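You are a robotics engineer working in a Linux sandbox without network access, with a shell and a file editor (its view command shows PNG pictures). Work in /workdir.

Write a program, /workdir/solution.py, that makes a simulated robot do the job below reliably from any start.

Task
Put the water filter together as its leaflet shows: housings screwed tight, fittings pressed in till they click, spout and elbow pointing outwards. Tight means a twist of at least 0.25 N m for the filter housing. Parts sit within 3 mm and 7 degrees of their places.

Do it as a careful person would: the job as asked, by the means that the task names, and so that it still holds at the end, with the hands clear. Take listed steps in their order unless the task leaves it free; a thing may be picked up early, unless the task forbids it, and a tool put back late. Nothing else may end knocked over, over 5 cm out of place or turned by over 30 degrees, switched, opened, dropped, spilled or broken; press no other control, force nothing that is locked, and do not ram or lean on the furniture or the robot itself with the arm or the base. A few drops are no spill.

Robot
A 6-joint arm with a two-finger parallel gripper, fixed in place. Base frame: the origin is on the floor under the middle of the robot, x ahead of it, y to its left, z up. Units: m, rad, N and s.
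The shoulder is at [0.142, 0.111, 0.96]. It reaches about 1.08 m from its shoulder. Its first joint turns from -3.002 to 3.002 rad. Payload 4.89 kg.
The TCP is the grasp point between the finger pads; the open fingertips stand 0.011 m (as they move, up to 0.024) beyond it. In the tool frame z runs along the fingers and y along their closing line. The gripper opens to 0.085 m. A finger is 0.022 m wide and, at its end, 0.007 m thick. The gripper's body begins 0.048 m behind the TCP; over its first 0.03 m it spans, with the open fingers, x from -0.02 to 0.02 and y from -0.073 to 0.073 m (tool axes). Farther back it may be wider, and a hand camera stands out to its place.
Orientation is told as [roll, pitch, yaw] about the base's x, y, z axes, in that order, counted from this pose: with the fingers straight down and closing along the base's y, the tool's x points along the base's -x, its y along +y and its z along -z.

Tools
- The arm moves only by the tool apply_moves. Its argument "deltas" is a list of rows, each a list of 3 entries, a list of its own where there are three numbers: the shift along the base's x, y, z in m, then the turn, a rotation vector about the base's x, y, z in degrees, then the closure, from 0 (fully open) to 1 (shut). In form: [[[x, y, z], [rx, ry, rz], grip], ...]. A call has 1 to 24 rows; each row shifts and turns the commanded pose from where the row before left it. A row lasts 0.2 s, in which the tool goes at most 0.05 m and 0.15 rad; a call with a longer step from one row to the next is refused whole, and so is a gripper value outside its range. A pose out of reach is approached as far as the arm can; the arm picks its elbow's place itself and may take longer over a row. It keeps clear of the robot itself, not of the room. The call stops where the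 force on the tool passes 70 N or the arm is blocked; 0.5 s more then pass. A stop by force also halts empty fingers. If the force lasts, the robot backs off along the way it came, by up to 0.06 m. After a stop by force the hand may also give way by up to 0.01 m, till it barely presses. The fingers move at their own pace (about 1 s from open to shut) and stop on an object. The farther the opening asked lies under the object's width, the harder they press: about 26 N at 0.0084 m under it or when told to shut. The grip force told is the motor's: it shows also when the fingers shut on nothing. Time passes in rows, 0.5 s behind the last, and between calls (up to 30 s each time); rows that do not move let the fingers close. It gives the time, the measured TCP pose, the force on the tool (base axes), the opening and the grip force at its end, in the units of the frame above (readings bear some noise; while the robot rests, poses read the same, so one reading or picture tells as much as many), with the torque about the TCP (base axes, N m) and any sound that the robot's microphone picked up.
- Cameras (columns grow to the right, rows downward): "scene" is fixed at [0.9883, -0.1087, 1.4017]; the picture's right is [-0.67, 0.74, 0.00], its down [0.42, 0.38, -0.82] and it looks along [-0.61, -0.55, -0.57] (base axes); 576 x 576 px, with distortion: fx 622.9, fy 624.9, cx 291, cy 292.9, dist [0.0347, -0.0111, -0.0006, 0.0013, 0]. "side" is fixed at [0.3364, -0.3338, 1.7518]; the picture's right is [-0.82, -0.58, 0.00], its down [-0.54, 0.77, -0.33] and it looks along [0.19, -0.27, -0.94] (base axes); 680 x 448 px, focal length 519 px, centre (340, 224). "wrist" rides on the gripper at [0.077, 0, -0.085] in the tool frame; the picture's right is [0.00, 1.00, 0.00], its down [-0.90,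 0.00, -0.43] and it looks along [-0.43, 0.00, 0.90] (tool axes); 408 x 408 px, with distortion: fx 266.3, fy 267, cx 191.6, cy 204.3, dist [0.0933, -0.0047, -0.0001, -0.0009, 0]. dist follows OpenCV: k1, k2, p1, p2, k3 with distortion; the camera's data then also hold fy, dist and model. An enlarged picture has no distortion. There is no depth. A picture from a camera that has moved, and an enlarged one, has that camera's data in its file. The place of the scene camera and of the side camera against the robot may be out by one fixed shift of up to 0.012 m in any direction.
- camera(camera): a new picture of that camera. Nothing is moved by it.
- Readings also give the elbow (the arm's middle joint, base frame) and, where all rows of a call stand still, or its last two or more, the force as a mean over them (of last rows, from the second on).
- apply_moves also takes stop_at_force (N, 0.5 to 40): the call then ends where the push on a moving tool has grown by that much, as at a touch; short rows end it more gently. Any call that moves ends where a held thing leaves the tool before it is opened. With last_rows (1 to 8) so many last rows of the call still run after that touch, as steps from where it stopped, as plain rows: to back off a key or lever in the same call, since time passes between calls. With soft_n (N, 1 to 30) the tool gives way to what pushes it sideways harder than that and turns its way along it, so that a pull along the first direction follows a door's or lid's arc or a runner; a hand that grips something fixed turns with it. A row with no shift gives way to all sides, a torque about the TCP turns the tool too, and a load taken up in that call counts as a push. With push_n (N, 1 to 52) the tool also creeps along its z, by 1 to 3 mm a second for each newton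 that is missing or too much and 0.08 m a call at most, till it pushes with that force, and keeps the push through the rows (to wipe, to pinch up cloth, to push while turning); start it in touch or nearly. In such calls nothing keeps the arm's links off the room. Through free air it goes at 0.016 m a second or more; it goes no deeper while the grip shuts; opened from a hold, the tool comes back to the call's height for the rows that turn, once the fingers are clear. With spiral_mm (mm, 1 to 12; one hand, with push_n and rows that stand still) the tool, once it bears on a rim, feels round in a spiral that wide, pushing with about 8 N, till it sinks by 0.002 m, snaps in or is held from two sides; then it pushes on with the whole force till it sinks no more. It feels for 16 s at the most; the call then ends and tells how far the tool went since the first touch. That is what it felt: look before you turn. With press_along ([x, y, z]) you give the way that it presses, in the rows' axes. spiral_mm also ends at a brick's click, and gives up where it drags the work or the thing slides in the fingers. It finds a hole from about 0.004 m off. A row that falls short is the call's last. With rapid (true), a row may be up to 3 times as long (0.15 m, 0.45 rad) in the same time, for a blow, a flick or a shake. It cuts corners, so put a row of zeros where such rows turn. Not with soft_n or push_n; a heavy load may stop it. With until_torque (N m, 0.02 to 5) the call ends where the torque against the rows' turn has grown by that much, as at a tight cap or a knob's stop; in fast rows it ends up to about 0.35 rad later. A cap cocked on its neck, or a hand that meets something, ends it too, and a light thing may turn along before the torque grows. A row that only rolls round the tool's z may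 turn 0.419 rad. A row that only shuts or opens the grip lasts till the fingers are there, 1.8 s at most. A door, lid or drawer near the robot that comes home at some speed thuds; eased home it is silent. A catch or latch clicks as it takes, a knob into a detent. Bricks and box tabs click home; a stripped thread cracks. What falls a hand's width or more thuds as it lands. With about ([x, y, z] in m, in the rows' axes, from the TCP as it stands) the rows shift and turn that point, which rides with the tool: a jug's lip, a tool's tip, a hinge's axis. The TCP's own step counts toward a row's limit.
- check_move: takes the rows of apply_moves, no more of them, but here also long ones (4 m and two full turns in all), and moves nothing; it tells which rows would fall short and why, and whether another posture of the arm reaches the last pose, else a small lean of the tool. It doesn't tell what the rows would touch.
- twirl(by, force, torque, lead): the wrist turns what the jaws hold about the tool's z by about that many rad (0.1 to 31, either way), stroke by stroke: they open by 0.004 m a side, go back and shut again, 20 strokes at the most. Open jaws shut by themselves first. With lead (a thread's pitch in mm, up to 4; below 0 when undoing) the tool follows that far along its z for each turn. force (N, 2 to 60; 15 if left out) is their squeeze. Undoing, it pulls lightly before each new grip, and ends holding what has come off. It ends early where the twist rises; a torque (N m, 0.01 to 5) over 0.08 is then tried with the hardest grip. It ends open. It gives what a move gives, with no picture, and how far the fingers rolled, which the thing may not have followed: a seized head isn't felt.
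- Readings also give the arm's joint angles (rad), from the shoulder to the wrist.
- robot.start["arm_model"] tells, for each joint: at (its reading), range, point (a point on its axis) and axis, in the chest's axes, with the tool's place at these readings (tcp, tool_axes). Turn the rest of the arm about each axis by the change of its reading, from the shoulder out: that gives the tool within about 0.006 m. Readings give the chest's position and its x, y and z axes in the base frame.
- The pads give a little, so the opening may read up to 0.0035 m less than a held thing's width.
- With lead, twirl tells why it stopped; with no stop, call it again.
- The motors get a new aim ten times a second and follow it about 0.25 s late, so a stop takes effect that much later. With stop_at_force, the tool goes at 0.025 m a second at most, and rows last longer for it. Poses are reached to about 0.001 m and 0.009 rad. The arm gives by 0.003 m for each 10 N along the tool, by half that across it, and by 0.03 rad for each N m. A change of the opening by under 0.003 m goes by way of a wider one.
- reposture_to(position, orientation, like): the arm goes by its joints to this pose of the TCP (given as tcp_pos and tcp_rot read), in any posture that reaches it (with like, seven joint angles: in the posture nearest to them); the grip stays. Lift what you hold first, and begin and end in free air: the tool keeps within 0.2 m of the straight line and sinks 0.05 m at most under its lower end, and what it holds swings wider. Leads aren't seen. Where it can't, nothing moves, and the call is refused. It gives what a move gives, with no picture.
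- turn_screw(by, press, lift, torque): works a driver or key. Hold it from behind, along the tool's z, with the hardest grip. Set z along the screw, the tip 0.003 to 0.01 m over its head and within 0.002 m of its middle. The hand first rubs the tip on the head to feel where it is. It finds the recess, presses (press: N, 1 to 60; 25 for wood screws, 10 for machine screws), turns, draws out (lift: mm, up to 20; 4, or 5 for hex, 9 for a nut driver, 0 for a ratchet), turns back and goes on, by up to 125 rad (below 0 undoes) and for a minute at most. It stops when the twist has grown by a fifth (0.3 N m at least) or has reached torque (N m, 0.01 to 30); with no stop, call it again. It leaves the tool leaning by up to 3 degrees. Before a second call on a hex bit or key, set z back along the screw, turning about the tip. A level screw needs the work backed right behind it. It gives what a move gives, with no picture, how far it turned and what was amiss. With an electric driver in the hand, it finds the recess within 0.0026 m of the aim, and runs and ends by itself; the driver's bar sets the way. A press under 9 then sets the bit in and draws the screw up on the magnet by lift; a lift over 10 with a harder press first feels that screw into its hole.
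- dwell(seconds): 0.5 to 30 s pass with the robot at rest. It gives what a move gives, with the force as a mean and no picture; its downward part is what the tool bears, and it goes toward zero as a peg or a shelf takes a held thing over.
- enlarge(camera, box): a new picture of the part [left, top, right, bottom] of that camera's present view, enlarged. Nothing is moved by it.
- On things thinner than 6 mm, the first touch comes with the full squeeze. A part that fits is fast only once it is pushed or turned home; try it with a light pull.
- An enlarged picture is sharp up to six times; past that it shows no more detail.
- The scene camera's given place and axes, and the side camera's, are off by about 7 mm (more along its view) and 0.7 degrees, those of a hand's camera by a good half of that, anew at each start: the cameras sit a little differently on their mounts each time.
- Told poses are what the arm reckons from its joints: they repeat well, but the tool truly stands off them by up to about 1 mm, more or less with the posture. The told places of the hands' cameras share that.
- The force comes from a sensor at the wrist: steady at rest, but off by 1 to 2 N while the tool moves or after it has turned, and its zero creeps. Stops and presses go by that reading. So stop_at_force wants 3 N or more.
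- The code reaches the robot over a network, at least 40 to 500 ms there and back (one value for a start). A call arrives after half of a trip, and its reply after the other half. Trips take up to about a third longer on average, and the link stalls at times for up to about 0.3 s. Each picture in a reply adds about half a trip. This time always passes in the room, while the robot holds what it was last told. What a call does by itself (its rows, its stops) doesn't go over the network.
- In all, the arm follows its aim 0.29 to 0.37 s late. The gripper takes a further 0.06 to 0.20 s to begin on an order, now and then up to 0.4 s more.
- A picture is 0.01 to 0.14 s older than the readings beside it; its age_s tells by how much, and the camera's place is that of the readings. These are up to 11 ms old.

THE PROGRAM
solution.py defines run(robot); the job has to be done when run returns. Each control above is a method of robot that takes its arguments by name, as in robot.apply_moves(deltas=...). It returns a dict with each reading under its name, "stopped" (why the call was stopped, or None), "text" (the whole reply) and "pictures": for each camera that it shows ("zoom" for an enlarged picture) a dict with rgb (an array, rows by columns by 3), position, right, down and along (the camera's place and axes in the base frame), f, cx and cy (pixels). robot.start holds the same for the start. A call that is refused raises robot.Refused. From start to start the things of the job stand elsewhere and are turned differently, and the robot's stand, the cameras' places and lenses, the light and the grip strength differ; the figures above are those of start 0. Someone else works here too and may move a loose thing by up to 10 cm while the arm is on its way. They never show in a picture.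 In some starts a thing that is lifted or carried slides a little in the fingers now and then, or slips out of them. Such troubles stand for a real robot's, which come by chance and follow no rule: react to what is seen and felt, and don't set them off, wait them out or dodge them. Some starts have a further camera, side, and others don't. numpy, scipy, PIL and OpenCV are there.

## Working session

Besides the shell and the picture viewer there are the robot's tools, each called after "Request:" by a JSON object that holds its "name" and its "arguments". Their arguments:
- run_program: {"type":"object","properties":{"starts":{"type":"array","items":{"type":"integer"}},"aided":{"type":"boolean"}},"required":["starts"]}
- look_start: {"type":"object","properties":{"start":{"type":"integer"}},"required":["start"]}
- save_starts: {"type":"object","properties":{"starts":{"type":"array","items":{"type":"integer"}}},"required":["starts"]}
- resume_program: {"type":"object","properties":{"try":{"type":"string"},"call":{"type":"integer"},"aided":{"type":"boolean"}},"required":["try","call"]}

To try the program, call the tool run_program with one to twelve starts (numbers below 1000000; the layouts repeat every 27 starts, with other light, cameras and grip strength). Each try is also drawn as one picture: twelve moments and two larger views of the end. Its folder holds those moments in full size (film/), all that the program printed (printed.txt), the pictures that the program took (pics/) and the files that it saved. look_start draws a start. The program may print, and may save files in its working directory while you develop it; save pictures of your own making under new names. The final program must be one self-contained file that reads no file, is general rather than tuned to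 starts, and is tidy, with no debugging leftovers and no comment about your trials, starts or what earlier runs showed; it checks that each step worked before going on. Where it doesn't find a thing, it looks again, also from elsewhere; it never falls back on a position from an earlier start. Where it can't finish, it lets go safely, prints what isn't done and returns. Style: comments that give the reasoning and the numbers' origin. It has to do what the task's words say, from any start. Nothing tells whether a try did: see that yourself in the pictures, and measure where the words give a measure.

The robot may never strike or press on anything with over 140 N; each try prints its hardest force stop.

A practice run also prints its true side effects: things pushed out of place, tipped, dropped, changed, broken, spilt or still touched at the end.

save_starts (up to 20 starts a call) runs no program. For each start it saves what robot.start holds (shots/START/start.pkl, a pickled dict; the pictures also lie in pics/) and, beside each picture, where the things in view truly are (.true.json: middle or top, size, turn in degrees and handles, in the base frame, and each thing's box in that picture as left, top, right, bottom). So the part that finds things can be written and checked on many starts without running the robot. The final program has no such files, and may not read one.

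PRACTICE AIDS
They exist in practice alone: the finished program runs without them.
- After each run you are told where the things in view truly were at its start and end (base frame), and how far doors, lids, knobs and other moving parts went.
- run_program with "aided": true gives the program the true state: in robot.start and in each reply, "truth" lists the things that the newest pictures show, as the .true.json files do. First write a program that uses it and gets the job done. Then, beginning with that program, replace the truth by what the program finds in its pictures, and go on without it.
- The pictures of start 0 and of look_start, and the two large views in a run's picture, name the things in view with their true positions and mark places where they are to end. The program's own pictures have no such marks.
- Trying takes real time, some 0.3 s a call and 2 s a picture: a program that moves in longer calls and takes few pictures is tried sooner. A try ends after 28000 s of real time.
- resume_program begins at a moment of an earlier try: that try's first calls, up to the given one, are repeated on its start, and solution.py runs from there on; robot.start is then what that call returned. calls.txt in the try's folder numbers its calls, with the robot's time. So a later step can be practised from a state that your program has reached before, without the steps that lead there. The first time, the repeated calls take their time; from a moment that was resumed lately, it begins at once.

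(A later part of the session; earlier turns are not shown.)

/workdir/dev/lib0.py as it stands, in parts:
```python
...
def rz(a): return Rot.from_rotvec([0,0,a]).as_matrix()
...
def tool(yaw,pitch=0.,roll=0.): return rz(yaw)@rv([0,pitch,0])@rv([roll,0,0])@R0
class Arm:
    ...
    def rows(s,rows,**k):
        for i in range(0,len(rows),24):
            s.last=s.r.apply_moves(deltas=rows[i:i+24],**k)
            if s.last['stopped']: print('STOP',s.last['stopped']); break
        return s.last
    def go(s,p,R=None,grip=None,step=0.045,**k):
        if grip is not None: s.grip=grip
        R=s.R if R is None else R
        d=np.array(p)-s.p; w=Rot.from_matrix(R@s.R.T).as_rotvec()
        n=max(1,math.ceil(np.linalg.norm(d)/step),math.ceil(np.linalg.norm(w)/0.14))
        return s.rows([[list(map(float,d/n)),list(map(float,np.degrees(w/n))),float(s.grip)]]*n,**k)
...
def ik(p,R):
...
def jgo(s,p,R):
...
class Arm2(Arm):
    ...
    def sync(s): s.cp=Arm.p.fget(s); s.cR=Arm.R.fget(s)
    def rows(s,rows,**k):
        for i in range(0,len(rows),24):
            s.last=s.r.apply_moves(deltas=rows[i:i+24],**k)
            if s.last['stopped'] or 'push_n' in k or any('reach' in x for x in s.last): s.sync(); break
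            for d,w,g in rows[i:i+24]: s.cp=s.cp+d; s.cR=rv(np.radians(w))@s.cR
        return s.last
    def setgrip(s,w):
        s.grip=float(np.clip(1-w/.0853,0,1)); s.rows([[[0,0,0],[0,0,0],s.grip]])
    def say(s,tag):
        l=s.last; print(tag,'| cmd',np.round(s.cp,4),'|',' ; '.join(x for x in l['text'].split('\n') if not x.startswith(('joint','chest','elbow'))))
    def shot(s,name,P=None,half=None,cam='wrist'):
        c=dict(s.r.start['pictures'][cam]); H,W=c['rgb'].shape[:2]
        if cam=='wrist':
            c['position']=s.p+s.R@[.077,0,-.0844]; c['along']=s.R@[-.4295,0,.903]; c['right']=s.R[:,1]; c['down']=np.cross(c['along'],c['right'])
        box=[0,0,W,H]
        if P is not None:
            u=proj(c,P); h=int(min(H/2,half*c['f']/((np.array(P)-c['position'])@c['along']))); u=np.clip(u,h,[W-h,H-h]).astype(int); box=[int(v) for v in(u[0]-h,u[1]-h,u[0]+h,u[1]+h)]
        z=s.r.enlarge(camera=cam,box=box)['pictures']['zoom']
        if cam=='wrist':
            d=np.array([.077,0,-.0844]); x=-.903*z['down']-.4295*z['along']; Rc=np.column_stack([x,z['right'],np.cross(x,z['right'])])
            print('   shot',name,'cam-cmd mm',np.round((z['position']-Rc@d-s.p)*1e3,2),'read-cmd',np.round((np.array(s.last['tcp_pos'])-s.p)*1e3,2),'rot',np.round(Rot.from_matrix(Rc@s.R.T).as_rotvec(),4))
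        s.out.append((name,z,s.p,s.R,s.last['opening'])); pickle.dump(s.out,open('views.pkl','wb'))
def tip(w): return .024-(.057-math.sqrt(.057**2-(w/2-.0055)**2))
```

```bash
cd /workdir; sed -E 's/ ; tcp_rot: \[[^]]*\]//; s/ ; ft_force: \[[^]]*\] ; mean/ mean/; s/\| cmd [^|]*\|//; s/the force on the tool changed.*//; s/read-cmd/r/; s/ rot .*//' runs/007_start0/printed.txt | grep -v -E "^(down|up)" | head -50 | cut -c1-420; python3 - <<'E'
import pickle,numpy as np
from PIL import Image
o=pickle.load(open('runs/007_start0/views.pkl','rb'))
W=Image.new('RGB',(250*7,250*4))
for i,v in enumerate(o[:28]): W.paste(Image.fromarray(v[1]['rgb']).resize((250,250)),(250*(i%7),250*(i//7)))
W.save('m.png'); print([v[0] for v in o])
E
```

```text
   shot pre cam-cmd mm [-0.19 -0.08  0.63] r [-0.3   0.1   0.41]
closed  time: 11.4 ; tcp_pos: [0.3496, -0.812, 0.7615] mean force: [-0.16, -0.37, 0.44] ; ft_torque: [0.07, -0.01, 0.02] ; opening: 0.0544 ; finger_force: 25.1
   shot held cam-cmd mm [-0.31 -0.11  0.91] r [0.2 0.1 0.5]
   shot over cam-cmd mm [-0.53 -0.17  0.75] r [-0.08 -0.06  0.61]
seal  time: 21.2 ; tcp_pos: [0.5482, -0.6326, 0.789] ; ft_force: [-0.4, 0.2, 0.6] ; ft_torque: [-0.05, -0.07, 0.02] ; opening: 0.0544 ; finger_force: 25.8 ; stopped in row 1: 
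[ 2.39299514e-05 -4.55524220e-04  2.80103230e-02]
   shot seal cam-cmd mm [-0.47  0.32 -0.27] r [-0.4  0.7 -0.6]
   shot pre cam-cmd mm [-1.05  0.28 -0.57] r [-0.4  0.7 -0.4]
closed  time: 32.0 ; tcp_pos: [0.7321, -0.5467, 0.8301] mean force: [-2.06, 0.98, 0.04] ; ft_torque: [-0.09, -0.29, 0.02] ; opening: 0.0382 ; finger_force: 25.4
   shot held cam-cmd mm [-0.46  0.23  0.27] r [-0.1  0.3  0. ]
   shot over cam-cmd mm [-0.06  0.21  0.24] r [0.72 0.44 0.2 ]
cart  time: 40.3 ; tcp_pos: [0.5488, -0.6317, 0.8706] ; ft_force: [-0.4, 0.1, 0.2] ; ft_torque: [-0.05, -0.03, 0.03] ; opening: 0.0 ; finger_force: 18.7
[0.   0.   0.04]
cart push  time: 43.2 ; tcp_pos: [0.5488, -0.6318, 0.8253] mean force: [-1.0, 1.36, 5.49] ; ft_torque: [0.13, 0.04, 0.01] ; opening: 0.0 ; finger_force: 15.9
[ 0.00062393  0.00034448 -0.00519775]
   shot cart cam-cmd mm [-0.46 -0.16 -9.72] r [ -0.3   0.  -10.4]
   shot pre cam-cmd mm [ -0.7    0.15 -10.07] r [ -0.1    0.5  -10.13]
closed  time: 54.9 ; tcp_pos: [0.5373, -0.5238, 0.7644] mean force: [-1.17, 0.52, 0.32] ; ft_torque: [-0.08, -0.14, 0.04] ; opening: 0.0216 ; finger_force: 26.0
   shot held cam-cmd mm [ -0.77   0.26 -10.44] r [ -0.3   0.7 -10.3]
   shot over cam-cmd mm [ -0.04  -0.3  -10.47] r [  0.62   0.14 -10.43]
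bung  time: 62.8 ; tcp_pos: [0.5486, -0.6318, 0.8926] ; ft_force: [-0.1, -0.1, 0.0] ; ft_torque: [0.01, -0.04, -0.01] ; opening: 0.0216 ; finger_force: 26.0
[0.    0.    0.128]
bung push  time: 65.3 ; tcp_pos: [0.5484, -0.6319, 0.8593] mean force: [-0.12, -0.12, 0.1] ; ft_torque: [-0.05, -0.05, -0.01] ; opening: 0.0216 ; finger_force: 25.2
[0.00022393 0.00024448 0.08456597]
bung push  time: 67.9 ; tcp_pos: [0.5487, -0.632, 0.8261] mean force: [-0.93, 1.59, 6.69] ; ft_torque: [0.1, 0.03, 0.0] ; opening: 0.0216 ; finger_force: 25.7
[0.00052393 0.00014448 0.05136597]
   shot bung cam-cmd mm [ -0.91  -0.28 -10.7 ] r [ -0.5   0.1 -10.6]
   shot pre cam-cmd mm [ -0.86  -0.2  -10.72] r [ -0.3   -0.1  -10.57]
closed  time: 81.6 ; tcp_pos: [0.1345, -0.5078, 0.862] mean force: [-0.18, 0.05, 0.21] ; ft_torque: [-0.02, -0.05, -0.03] ; opening: 0.0562 ; finger_force: 25.4
   shot held cam-cmd mm [ -0.63   0.21 -10.55] r [  0.2   1.  -10.7]
   shot over cam-cmd mm [ -0.94  -0.79 -10.92] r [ -0.58  -0.66 -11.2 ]
   shot over2 cam-cmd mm [ -1.14   0.22 -10.6 ] r [ -0.18   0.84 -10.87]
housing  time: 94.1 ; tcp_pos: [0.5488, -0.6312, 0.9028] ; ft_force: [1.0, 0.3, 0.5] ; ft_torque: [-0.07, 0.07, 0.01] ; opening: 0.0562 ; finger_force: 25.2 ; stopped in row 1: 
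[0.00062393 0.00094448 0.03042873] 74.41501379013062
twirl  time: 156.2 ; tcp_pos: [0.548, -0.6312, 0.8976] mean force: [1.03, -0.57, -0.36] ; ft_torque: [0.04, 0.1, -0.04] ; opening: 0.0706 ; finger_force: 0.0 ; fingers rolled: 12.793 ; strokes: 7 ; stopped: the twist at the wrist rose to the torque asked for
[-0.00017607  0.00094448  0.02522873] 123.70197319984436
twirl  time: 170.4 ; tcp_pos: [0.5483, -0.6311, 0.8977] mean force: [0.62, 0.09, -0.47] ; ft_torque: [-0.03, 0.08, -0.01] ; opening: 0.0709 ; finger_force: 0.0 ; fingers rolled: 0.087 ; strokes: 2 ; stopped: the twist at the wrist rose to the torque asked for
[0.00012393 0.00104448 0.02532873] 136.81640625
   shot pre cam-cmd mm [-0.41 -0.13  0.18] r [ 0.2   0.32 -0.12]
closed  time: 181.3 ; tcp_pos: [0.4448, -0.5585, 0.7824] mean force: [0.23, 1.11, -1.05] ; ft_torque: [-0.11, 0.05, -0.01] ; opening: 0.0266 ; finger_force: 25.8
   shot held cam-cmd mm [-1.03  0.2   0.57] r [-0.3   0.92  0.9 ]
[-1.11793376  0.89210438  1.19165638  2.36801613  1.70641942 -2.70816592] [-1.19070737  1.28681788  0.25264282  1.24641686  1.45589743  0.36311396]
   shot over cam-cmd mm [-0.39 -0.08  0.5 ] r [0.39 0.74 0.18]
valve  time: 191.2 ; tcp_pos: [0.4066, -0.7092, 0.8113] ; ft_force: [0.2, 0.1, 1.0] ; ft_torque: [-0.04, 0.03, -0.01] ; opening: 0.0266 ; finger_force: 26.0 ; stopped in row 1: 
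[-0.0001056   0.00033591  0.02908079]
valve push  time: 192.9 ; tcp_pos: [0.4065, -0.7092, 0.8113] ; ft_force: [-0.1, 0.0, 0.6] ; ft_torque: [-0.01, -0.01, -0.01] ; opening: 0.0266 ; finger_force: 25.9 ; stopped in row 3: 
[-0.0002056   0.00033591  0.02908079]
valve push  time: 194.6 ; tcp_pos: [0.4065, -0.7092, 0.8113] ; ft_force: [0.2, -0.1, 0.5] ; ft_torque: [0.0, 0.03, 0.0] ; opening: 0.0266 ; finger_force: 25.8 ; stopped in row 3: 
[-0.0002056   0.00033591  0.02908079]
valve push  time: 196.3 ; tcp_pos: [0.4065, -0.7092, 0.8113] ; ft_force: [-0.1, -0.1, 0.3] ; ft_torque: [0.02, -0.02, -0.01] ; opening: 0.0266 ; finger_force: 25.5 ; stopped in row 3: 
['pre', 'held', 'over', 'seal', 'pre', 'held', 'over', 'overS', 'cart', 'pre', 'held', 'over', 'overS', 'bung', 'bungS', 'pre', 'held', 'over', 'overS', 'over2', 'hS', 'hS', 'hS', 'pre', 'held', 'over', 'overS', 'in', 'valveS']
```

View /workdir/m.png

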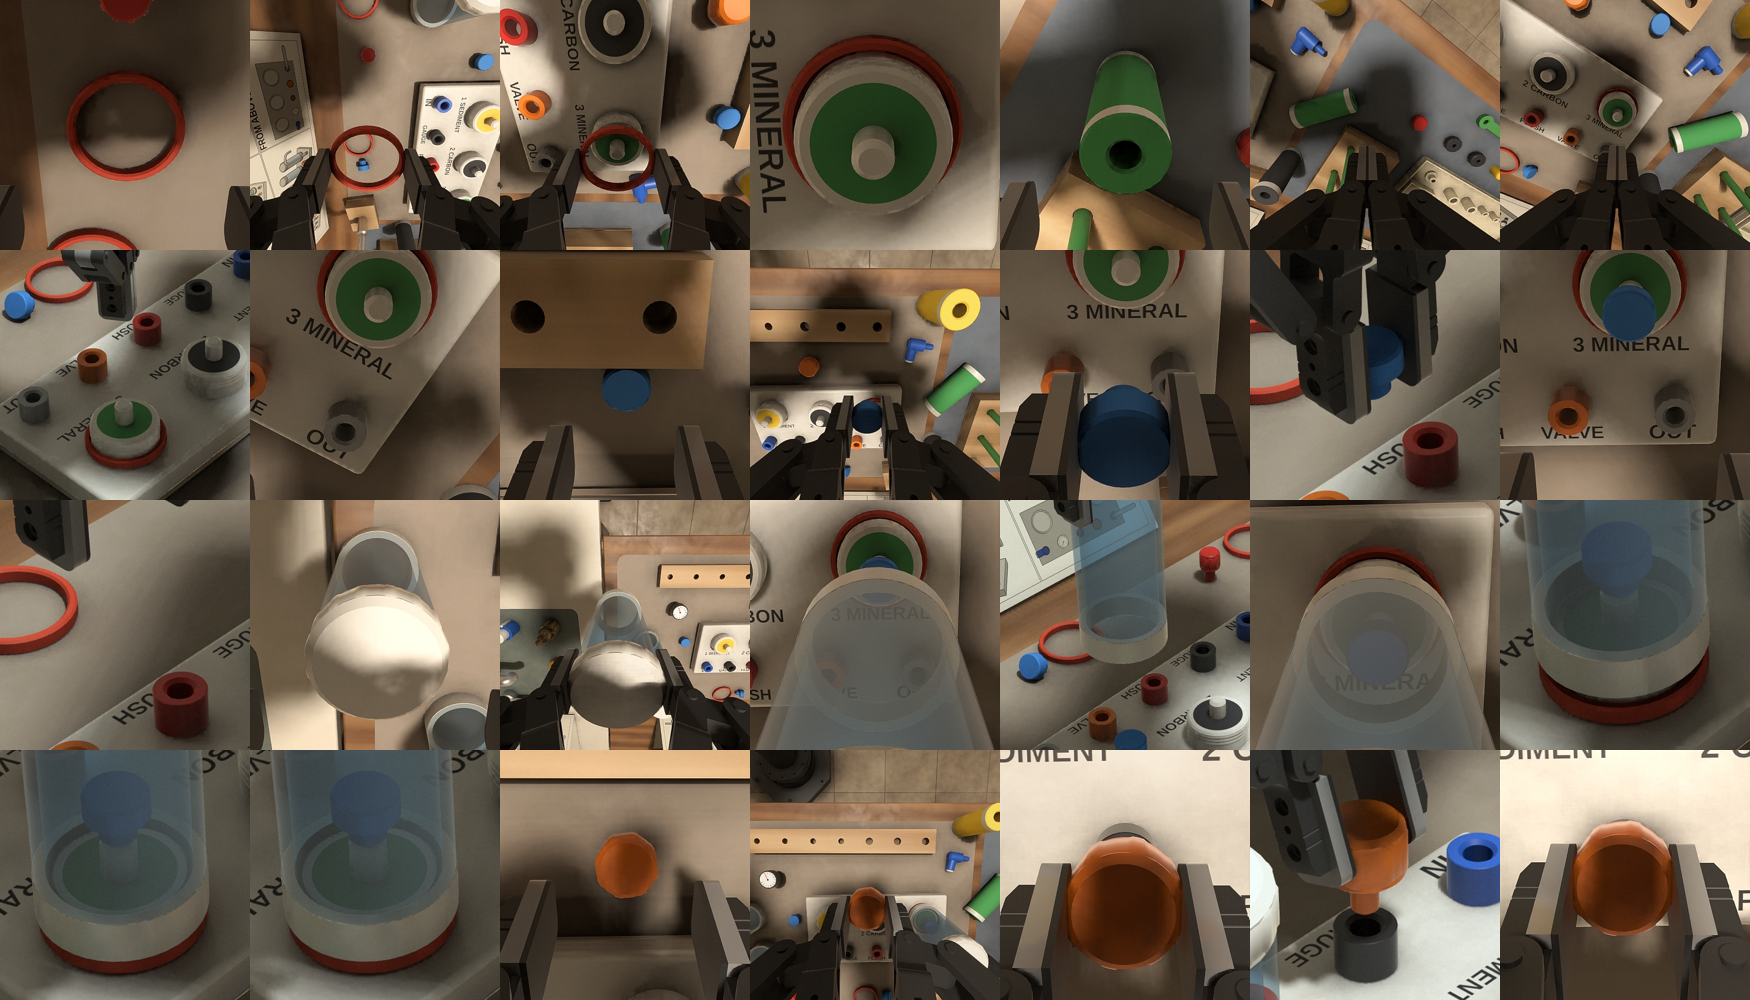

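```bash
cd /workdir; grep -E "^(up|down|closed|STOP)" runs/007_start0/printed.txt | sed -n 4,8p | cut -c1-520; grep -i -E "sound|click|thud|hear" runs/007_start0/printed.txt | cut -c1-100; sed -n 14,24p runs/007_start0/calls.txt
```

```text
down | cmd [ 0.7323 -0.547   0.8305] | time: 30.5 ; tcp_pos: [0.7322, -0.5467, 0.8306] ; tcp_rot: [0.001, 0.0, -1.002] ; ft_force: [-1.5, 0.9, -0.2] ; ft_torque: [-0.08, -0.22, 0.02] ; opening: 0.0572 ; finger_force: 0.0
closed | cmd [ 0.7323 -0.547   0.8305] | time: 32.0 ; tcp_pos: [0.7321, -0.5467, 0.8301] ; tcp_rot: [-0.001, 0.0, -1.002] ; ft_force: [-2.3, 1.0, 0.1] ; mean force: [-2.06, 0.98, 0.04] ; ft_torque: [-0.09, -0.29, 0.02] ; opening: 0.0382 ; finger_force: 25.4
up | cmd [ 0.7323 -0.547   0.93  ] | time: 33.6 ; tcp_pos: [0.7322, -0.5467, 0.93] ; tcp_rot: [0.001, -0.002, -1.002] ; ft_force: [-1.9, 0.8, -0.6] ; ft_torque: [-0.07, -0.29, 0.02] ; opening: 0.0022 ; finger_force: 1.1
down | cmd [ 0.5373 -0.524   0.7747] | time: 53.4 ; tcp_pos: [0.5374, -0.5238, 0.7641] ; tcp_rot: [0.0, 0.002, -1.569] ; ft_force: [-1.4, 0.5, 0.4] ; ft_torque: [-0.06, -0.19, 0.03] ; opening: 0.0338 ; finger_force: 0.1
closed | cmd [ 0.5373 -0.524   0.7747] | time: 54.9 ; tcp_pos: [0.5373, -0.5238, 0.7644] ; tcp_rot: [0.0, 0.002, -1.569] ; ft_force: [-1.0, 0.5, 0.1] ; mean force: [-1.17, 0.52, 0.32] ; ft_torque: [-0.08, -0.14, 0.04] ; opening: 0.0216 ; finger_force: 26.0
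14 24.5 s apply_moves
15 24.8 s enlarge
16 27.3 s apply_moves
17 28.4 s apply_moves
18 28.8 s enlarge
19 30.5 s apply_moves
20 32.0 s apply_moves
21 33.6 s apply_moves
22 33.9 s enlarge
23 35.1 s apply_moves
24 37.2 s apply_moves
```

```bash
cd /workdir
cat > solution.py <<'E'
import sys,os; sys.path.insert(0,'/workdir/dev')
from lib0 import *
def run(robot):
    a=Arm2(robot); T=.74; t0=time.time()
    def B(x,y,z): return np.array([.4608,-.6611,T])+rz(.0223)@[x,y,z]
    def up(z): a.go([*a.p[:2],z]); a.sync()
    def pick(xy,ztip,w,R,pre,H):
        p=np.array([*xy,T+ztip])-R[:,2]*tip(w)
        a.grip=1-(w+pre)/.0853; a.jgo([*p[:2],H],R); a.go(p+[0,0,.06]); a.shot('pre',p+[0,0,-.02],.06); a.go(p)
        a.setgrip(0); a.say('closed'); up(H); a.say('up'); a.shot('held'); print([t for t in a.last.get('truth',[]) if t['centre'][2]>.83]); return p-[*xy,T]
    def press(P,fs):
        for f in fs:
            a.go(a.p-[0,0,.02],stop_at_force=f); a.say('press %d'%f); print(np.round((a.p-P)*1e3,1))
    V=B(.055,-.04,0)
    off=pick((.4446,-.5514),.016,.027,tool(-1.57),.016,.88)
    a.jgo([*V[:2],.88],tool(-1.57)); a.go(V+off+[0,0,.047]); a.shot('over',V+[0,0,.055],.035); press(V+off,(5,10,15,22,30))
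    a.go(a.p+[0,0,.004],stop_at_force=5); a.say('pull')
    a.shot('valveS',V+[0,0,.055],.04,'scene');a.setgrip(.045); up(.95)
    N=B(-.088,.027,0)
    off=pick((.6255,-.461),.068,.038,tool(-1.57),.02,.93)
    if a.last['opening']>.03:
        a.jgo([*N[:2],.93],tool(-1.57)); a.go(N+off+[0,0,.066]); a.shot('over'); press(N+off,(5,10,20))
        a.shot('cartS',N+[0,0,.1],.07,'scene'); a.setgrip(.05); up(.97); a.shot('cart',N+[0,0,.14],.04)
        off=pick((.5373,-.524),.0105,.022,tool(-1.57),.012,.94)
        a.jgo([*N[:2],.94],tool(-1.57)); a.go(N+off+[0,0,.148]); a.shot('over',N+[0,0,.15],.035); press(N+off,(5,10,15,22))
        a.setgrip(.04); up(.97); a.shot('bung',N+[0,0,.15],.04);a.shot('bungS',N+[0,0,.15],.04,'scene')
    R=tool(math.radians(-56),math.radians(-55)); S=np.array([.6105,-.8225,T+.11]); p=S-R[:,2]*.012
    a.grip=.6; a.jgo(p+[-.04,.06,.12],R); a.shot('spout'); a.go(p-R[:,2]*.06); a.shot('spout'); a.go(p); a.setgrip(0); a.say('closed'); a.shot('spoutS',S,.12,'scene')
    up(p[2]+.05); a.say('up'); a.shot('spoutS',S,.12,'scene'); a.shot('spoutS',S-[0,0,.055],.035,'scene'); a.shot('spoutS',S,.12,'side')
    O=B(.11,-.04,0); off=p-[.6105,-.8225,T+.017]
    a.go(O+off+[0,0,.065]); a.go(O+off+[0,0,.048]); a.shot('held'); a.shot('spoutS',O+[0,0,.05],.035,'scene');a.shot('spoutS',O+[0,0,.05],.035,'side')
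    a.rows([[[0,0,0],[0,0,0],1.]]*12,push_n=10,spiral_mm=5,press_along=[0,0,-1]); a.say('spiral'); print(np.round((a.p-O-off)*1e3,1))
    a.shot('spoutS',O+[0,0,.05],.035,'scene')
    press(O+off,(15,25)); a.shot('spoutS',O+[0,0,.05],.035,'scene'); a.setgrip(.04); a.go(a.p-R[:,2]*.06); a.shot('spoutS',O+[0,0,.12],.12,'scene')
E
```

```text
(no output)
```

Request:
{"name": "run_program", "arguments": {"starts": [0], "aided": true}}

```text
start 0: the program ran to its end; ended at 100 s after 78 calls; force stops 0; side effects: none; picture: runs/008_start0/film.png
truly, at the start (base frame, m): filter base middle [0.462, -0.661, 0.771], turned 1.0 degrees; housing seal middle [0.439, -0.829, 0.743], turned -57.0 degrees; sediment cartridge middle [0.626, -0.461, 0.789], turned -9.0 degrees; cartridge bung middle [0.538, -0.524, 0.749], turned 61.0 degrees; housing seal middle [0.35, -0.812, 0.743], turned -27.0 degrees; carbon cartridge middle [0.674, -0.726, 0.789], turned 112.0 degrees; cartridge bung middle [0.485, -0.821, 0.749], turned 136.0 degrees; housing seal middle [0.216, -0.825, 0.743], turned -139.0 degrees; mineral cartridge middle [0.733, -0.547, 0.789], turned -125.0 degrees; cartridge bung middle [0.297, -0.646, 0.749], turned -169.0 degrees; filter housing middle [0.135, -0.508, 0.809], turned -10.0 degrees; filter housing middle [0.204, -0.644, 0.809], turned 75.0 degrees; filter housing middle [0.226, -0.728, 0.809], turned -9.0 degrees; inlet elbow middle [0.639, -0.595, 0.749], turned -80.0 degrees; pressure meter middle [0.264, -0.56, 0.76], turned -112.0 degrees; flush stopper middle [0.287, -0.812, 0.756], turned 102.0 degrees
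truly, at the end (base frame, m): filter base middle [0.462, -0.661, 0.771], turned 1.0 degrees; housing seal middle [0.439, -0.829, 0.743], turned -55.0 degrees; sediment cartridge middle [0.379, -0.727, 0.786], turned -10.0 degrees; cartridge bung middle [0.449, -0.819, 0.753], turned -80.0 degrees; housing seal middle [0.35, -0.812, 0.743], turned -27.0 degrees; carbon cartridge middle [0.674, -0.726, 0.789], turned 112.0 degrees; cartridge bung middle [0.485, -0.821, 0.749], turned 136.0 degrees; housing seal middle [0.216, -0.825, 0.743], turned -139.0 degrees; mineral cartridge middle [0.733, -0.547, 0.789], turned -125.0 degrees; cartridge bung middle [0.297, -0.646, 0.749], turned -169.0 degrees; filter housing middle [0.135, -0.508, 0.809], turned -10.0 degrees; filter housing middle [0.204, -0.644, 0.809], turned 75.0 degrees; filter housing middle [0.226, -0.728, 0.809], turned -9.0 degrees; inlet elbow middle [0.639, -0.595, 0.749], turned -80.0 degrees; pressure meter middle [0.264, -0.56, 0.76], turned -112.0 degrees; flush stopper middle [0.287, -0.812, 0.756], turned 102.0 degrees
71] ; ft_force: [-0.2, 0.3, 0.7] ; ft_torque: [-0.04, -0.07, 0.03] ; opening: 0.0216 ; finger_force: 25.8 ; stopped in row 1: the force on the tool changed by as much as was asked; the commanded pose now lies on the row's line, as far along as the tool got
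[ -0.   -0.9 135.9]
   shot bung cam-cmd mm [-0.62 -0.23 -0.26] read-cmd [0. 0. 0.] rot [0.0003 0.0001 0.    ]
   shot spout cam-cmd mm [-0.05  0.14 -0.31] read-cmd [ 0.9   0.35 -0.38] rot [-0.002   0.0092  0.0028]
   shot spout cam-cmd mm [0.03 0.71 0.66] read-cmd [0.78 0.9  0.9 ] rot [-0.0026  0.0086  0.003 ]
closed | cmd [ 0.595  -0.8031  0.8975] | time: 80.9 ; tcp_pos: [0.5949, -0.8033, 0.896] ; tcp_rot: [-0.03, -0.979, -0.953] ; ft_force: [-0.2, -1.9, 3.3] ; mean force: [-0.07, -1.87, 3.15] ; ft_torque: [0.43, 0.21, 0.16] ; opening: 0.0119 ; finger_force: 26.3 ; the forearm leant on something, up to 10 N ; hardest press of base, trunk or arm so far: 58 N ; stops so far: 1
up | cmd [ 0.5953 -0.803   0.9037] | time: 82.7 ; tcp_pos: [0.5953, -0.803, 0.9037] ; tcp_rot: [-0.028, -0.977, -0.953] ; ft_force: [0.2, -2.3, 1.7] ; ft_torque: [0.43, 0.19, 0.15] ; opening: 0.0119 ; finger_force: 25.5 ; the forearm leant on something, up to 5 N ; hardest press of base, trunk or arm so far: 58 N ; stops so far: 1
   shot held cam-cmd mm [-0.34  0.59  2.71] read-cmd [0.23 0.79 2.42] rot [-0.0072 -0.0047  0.0008]
spiral | cmd [ 0.5662 -0.6896  0.8676] | time: 92.1 ; tcp_pos: [0.5662, -0.6896, 0.8676] ; tcp_rot: [-0.038, -0.949, -0.956] ; ft_force: [-0.5, -1.4, 2.1] ; mean force: [-0.21, -1.68, 4.37] ; ft_torque: [0.38, 0.11, 0.14] ; opening: 0.0 ; finger_force: 20.5 ; the tool went since the first touch: [-0.0002, 0.0, -0.0225] ; hardest press of base, trunk or arm so far: 58 N ; stops so far: 1 ; stopped in row 12: the held thing left the tool; the commanded pose is now the measured one
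[ 0.   0.9 27.7]
press 15 | cmd [ 0.5662 -0.6896  0.8476] | time: 94.3 ; tcp_pos: [0.5656, -0.6891, 0.8471] ; tcp_rot: [-0.038, -0.949, -0.956] ; ft_force: [0.0, 0.4, 0.7] ; ft_torque: [0.06, 0.09, -0.04] ; opening: 0.0 ; finger_force: 21.5 ; hardest press of base, trunk or arm so far: 58 N ; stops so far: 1
[0.  0.9 7.7]
press 25 | cmd [ 0.5662 -0.6896  0.8276] | time: 96.0 ; tcp_pos: [0.5664, -0.6897, 0.8268] ; tcp_rot: [-0.038, -0.949, -0.956] ; ft_force: [-0.6, 0.0, -0.1] ; ft_torque: [-0.02, -0.06, 0.05] ; opening: 0.0 ; finger_force: 20.8 ; hardest press of base, trunk or arm so far: 58 N ; stops so far: 1
[  0.    0.9 -12.3]
```

```bash
cd /workdir; sed -E 's/ ; tcp_rot: \[[^]]*\]//; s/ ; ft_force: \[[^]]*\] ; mean/ mean/; s/\| cmd [^|]*\|//; s/ ; ft_torque: \[[^]]*\]//; s/the force on the tool changed by as much as was asked; the commanded pose now lies on the row.s line, as far along as the tool got/F/; s/tcp_pos: //' runs/008_start0/printed.txt | grep -v -E "^(   shot|STOP the force|STOP F)" | head -46 | cut -c1-260; python3 - <<'E'
import pickle,numpy as np
from PIL import Image
o=pickle.load(open('runs/008_start0/views.pkl','rb'))
o=[v for v in o if v[0] not in('pre',)]
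W=Image.new('RGB',(220*8,220*3))
for i,v in enumerate(o[:24]): W.paste(Image.fromarray(v[1]['rgb']).resize((220,220)),(220*(i%8),220*(i//8)))
W.save('m.png'); print([v[0] for v in o])
E
```

```text
closed  time: 7.6 ; [0.4451, -0.5515, 0.7796] mean force: [-2.42, 1.21, 0.0] ; opening: 0.0266 ; finger_force: 25.6
up  time: 9.1 ; [0.4448, -0.5511, 0.8801] ; ft_force: [-2.3, 1.3, -0.7] ; opening: 0.0266 ; finger_force: 25.8
[]
press 5  time: 14.9 ; [0.517, -0.7008, 0.8207] ; ft_force: [0.4, -0.1, -0.7] ; opening: 0.0266 ; finger_force: 25.8 ; stopped in row 1: F
[ 0.3 -0.9 41.3]
press 10  time: 16.8 ; [0.5173, -0.7001, 0.8082] ; ft_force: [0.7, -0.3, 1.2] ; opening: 0.0266 ; finger_force: 25.6 ; heard: snap ; stopped in row 1: F
[ 0.6 -0.2 28.8]
press 15  time: 18.4 ; [0.5173, -0.7001, 0.8082] ; ft_force: [0.2, 0.2, 1.0] ; opening: 0.0263 ; finger_force: 26.3 ; stopped in row 1: F
[ 0.6 -0.2 28.8]
press 22  time: 20.0 ; [0.5173, -0.7001, 0.808] ; ft_force: [0.3, 0.2, 2.4] ; opening: 0.0263 ; finger_force: 25.7 ; stopped in row 1: F
[ 0.6 -0.2 28.6]
press 30  time: 21.8 ; [0.5171, -0.7009, 0.804] ; ft_force: [-1.4, 6.7, 30.2] ; opening: 0.0263 ; finger_force: 26.1
[ 0.6 -0.2  8.6]
pull  time: 22.9 ; [0.5172, -0.7009, 0.8039] ; ft_force: [-0.5, 3.6, 24.3] ; opening: 0.0263 ; finger_force: 26.4
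closed  time: 35.1 ; [0.6258, -0.4608, 0.8301] mean force: [0.14, 0.01, -0.1] ; opening: 0.0374 ; finger_force: 25.1
up  time: 36.6 ; [0.6257, -0.4605, 0.9304] ; ft_force: [-0.1, 0.1, -0.9] ; opening: 0.0374 ; finger_force: 25.3
[{'name': 'sediment cartridge', 'centre': [0.626, -0.461, 0.889], 'size': [0.036, 0.038, 0.098], 'yaw': -9.0, 'tilt': 0, 'foot_top_z': [0.84, 0.938]}]
press 5  time: 43.3 ; [0.3724, -0.6357, 0.8782] ; ft_force: [0.8, 0.5, 0.4] ; opening: 0.0374 ; finger_force: 25.5 ; stopped in row 1: F
[ 0.2  0.4 47.8]
press 10  time: 44.7 ; [0.3724, -0.6359, 0.8782] ; ft_force: [0.6, -0.3, 0.6] ; opening: 0.0374 ; finger_force: 25.2 ; stopped in row 1: F
[ 0.2  0.2 47.8]
press 20  time: 46.3 ; [0.3724, -0.6367, 0.8775] ; ft_force: [0.3, 0.1, -0.8] ; opening: 0.0371 ; finger_force: 25.2 ; stopped in row 1: F
[ 0.2 -0.6 47.1]
closed  time: 57.0 ; [0.5374, -0.5243, 0.7741] mean force: [0.02, 0.09, 0.21] ; opening: 0.0216 ; finger_force: 25.4
up  time: 58.8 ; [0.5372, -0.5239, 0.9399] ; ft_force: [0.3, 0.2, -1.0] ; opening: 0.0216 ; finger_force: 25.7
[{'name': 'sediment cartridge', 'centre': [0.373, -0.636, 0.837], 'size': [0.036, 0.038, 0.098], 'yaw': -6.0, 'tilt': 0, 'foot_top_z': [0.788, 0.886]}, {'name': 'cartridge bung', 'centre': [0.537, -0.524, 0.915], 'size': [0.022, 0.022, 0.019], 'yaw': 60.0, 'ti
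press 5  time: 64.6 ; [0.3721, -0.6367, 0.9101] ; ft_force: [-0.3, -0.2, 0.4] ; opening: 0.0216 ; finger_force: 25.8 ; stopped in row 1: F
[-1.000e-01 -6.000e-01  1.359e+02]
press 10  time: 66.0 ; [0.3723, -0.6368, 0.9102] ; ft_force: [-0.1, -0.1, 0.5] ; opening: 0.0216 ; finger_force: 25.5 ; stopped in row 1: F
[ 1.00e-01 -7.00e-01  1.36e+02]
press 15  time: 67.6 ; [0.3722, -0.6368, 0.9101] ; ft_force: [0.5, -0.1, 1.0] ; opening: 0.0216 ; finger_force: 25.9 ; stopped in row 1: F
[ -0.   -0.7 135.9]
press 22  time: 69.2 ; [0.3722, -0.637, 0.9101] ; ft_force: [-0.2, 0.3, 0.7] ; opening: 0.0216 ; finger_force: 25.8 ; stopped in row 1: F
[ -0.   -0.9 135.9]
closed  time: 80.9 ; [0.5949, -0.8033, 0.896] mean force: [-0.07, -1.87, 3.15] ; opening: 0.0119 ; finger_force: 26.3 ; the forearm leant on something, up to 10 N ; hardest press of base, trunk or arm so far: 58 N ; stops so far: 1
up  time: 82.7 ; [0.5953, -0.803, 0.9037] ; ft_force: [0.2, -2.3, 1.7] ; opening: 0.0119 ; finger_force: 25.5 ; the forearm leant on something, up to 5 N ; hardest press of base, trunk or arm so far: 58 N ; stops so far: 1
spiral  time: 92.1 ; [0.5662, -0.6896, 0.8676] mean force: [-0.21, -1.68, 4.37] ; opening: 0.0 ; finger_force: 20.5 ; the tool went since the first touch: [-0.0002, 0.0, -0.0225] ; hardest press of base, trunk or arm so far: 58 N ; stops so far: 1 ; stopped in
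[ 0.   0.9 27.7]
press 15  time: 94.3 ; [0.5656, -0.6891, 0.8471] ; ft_force: [0.0, 0.4, 0.7] ; opening: 0.0 ; finger_force: 21.5 ; hardest press of base, trunk or arm so far: 58 N ; stops so far: 1
[0.  0.9 7.7]
press 25  time: 96.0 ; [0.5664, -0.6897, 0.8268] ; ft_force: [-0.6, 0.0, -0.1] ; opening: 0.0 ; finger_force: 20.8 ; hardest press of base, trunk or arm so far: 58 N ; stops so far: 1
[  0.    0.9 -12.3]
['held', 'over', 'valveS', 'held', 'over', 'cartS', 'cart', 'held', 'over', 'bung', 'bungS', 'spout', 'spout', 'spoutS', 'spoutS', 'spoutS', 'spoutS', 'held', 'spoutS', 'spoutS', 'spoutS', 'spoutS', 'spoutS']
```

View /workdir/m.png

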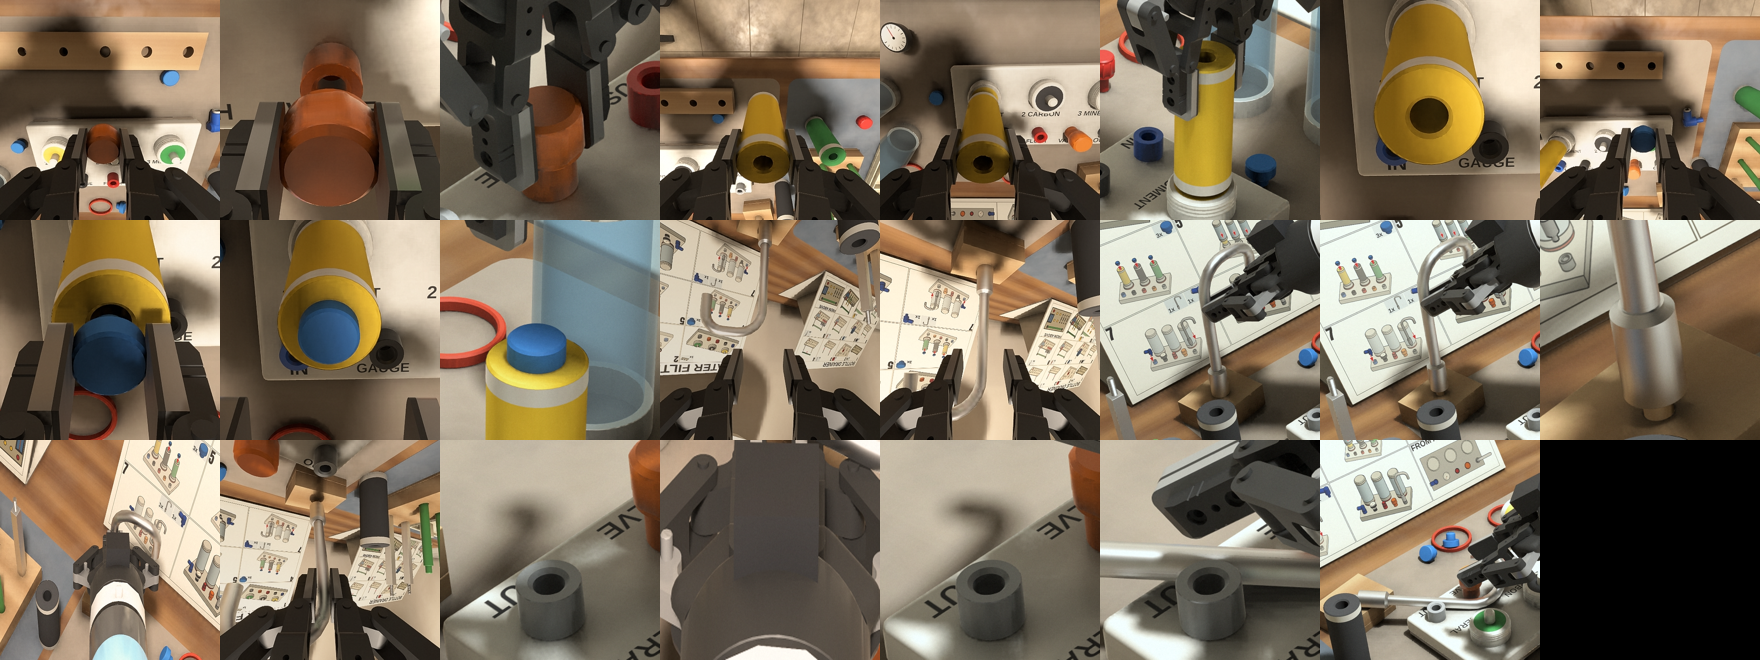

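```bash
cd /workdir; grep -E "^STOP" runs/008_start0/printed.txt | sort | uniq -c; ls runs/008_start0/film; sed -n 55,66p runs/008_start0/calls.txt; python3 - <<'E'
import sys; sys.path.insert(0,'dev')
from lib0 import *
from PIL import Image
import glob
print(ik([0.595,-0.8031,0.8975],tool(math.radians(-56),math.radians(-55))), ik([0.555,-0.743,0.9775],tool(math.radians(-56),math.radians(-55))))
fs=sorted(glob.glob('runs/008_start0/film/*'))[8:11]
ims=[Image.open(f) for f in fs]; print(ims[0].size)
W=Image.new('RGB',(560*3,560))
for i,im in enumerate(ims): im.thumbnail((560,560)); W.paste(im,(560*i,0))
W.save('m.png')
E
```

```text
00_0s.png
01_12s.png
02_17s.png
03_30s.png
04_41s.png
05_46s.png
06_59s.png
07_65s.png
08_76s.png
09_87s.png
10_92s.png
11_100s.png
55 75.7 s apply_moves
56 76.0 s enlarge
57 77.5 s apply_moves
58 77.8 s enlarge
59 79.4 s apply_moves
60 80.9 s apply_moves
61 81.4 s enlarge
62 82.7 s apply_moves
63 83.0 s enlarge
64 83.5 s enlarge
65 84.0 s enlarge
66 85.7 s apply_moves
[-1.16031089  1.05321669  1.09925927  3.10447933  1.42122897 -0.10571296] [-1.17890639  0.7895634   1.39029234  3.13014799  1.40609055 -0.11664689]
(640, 400)
```

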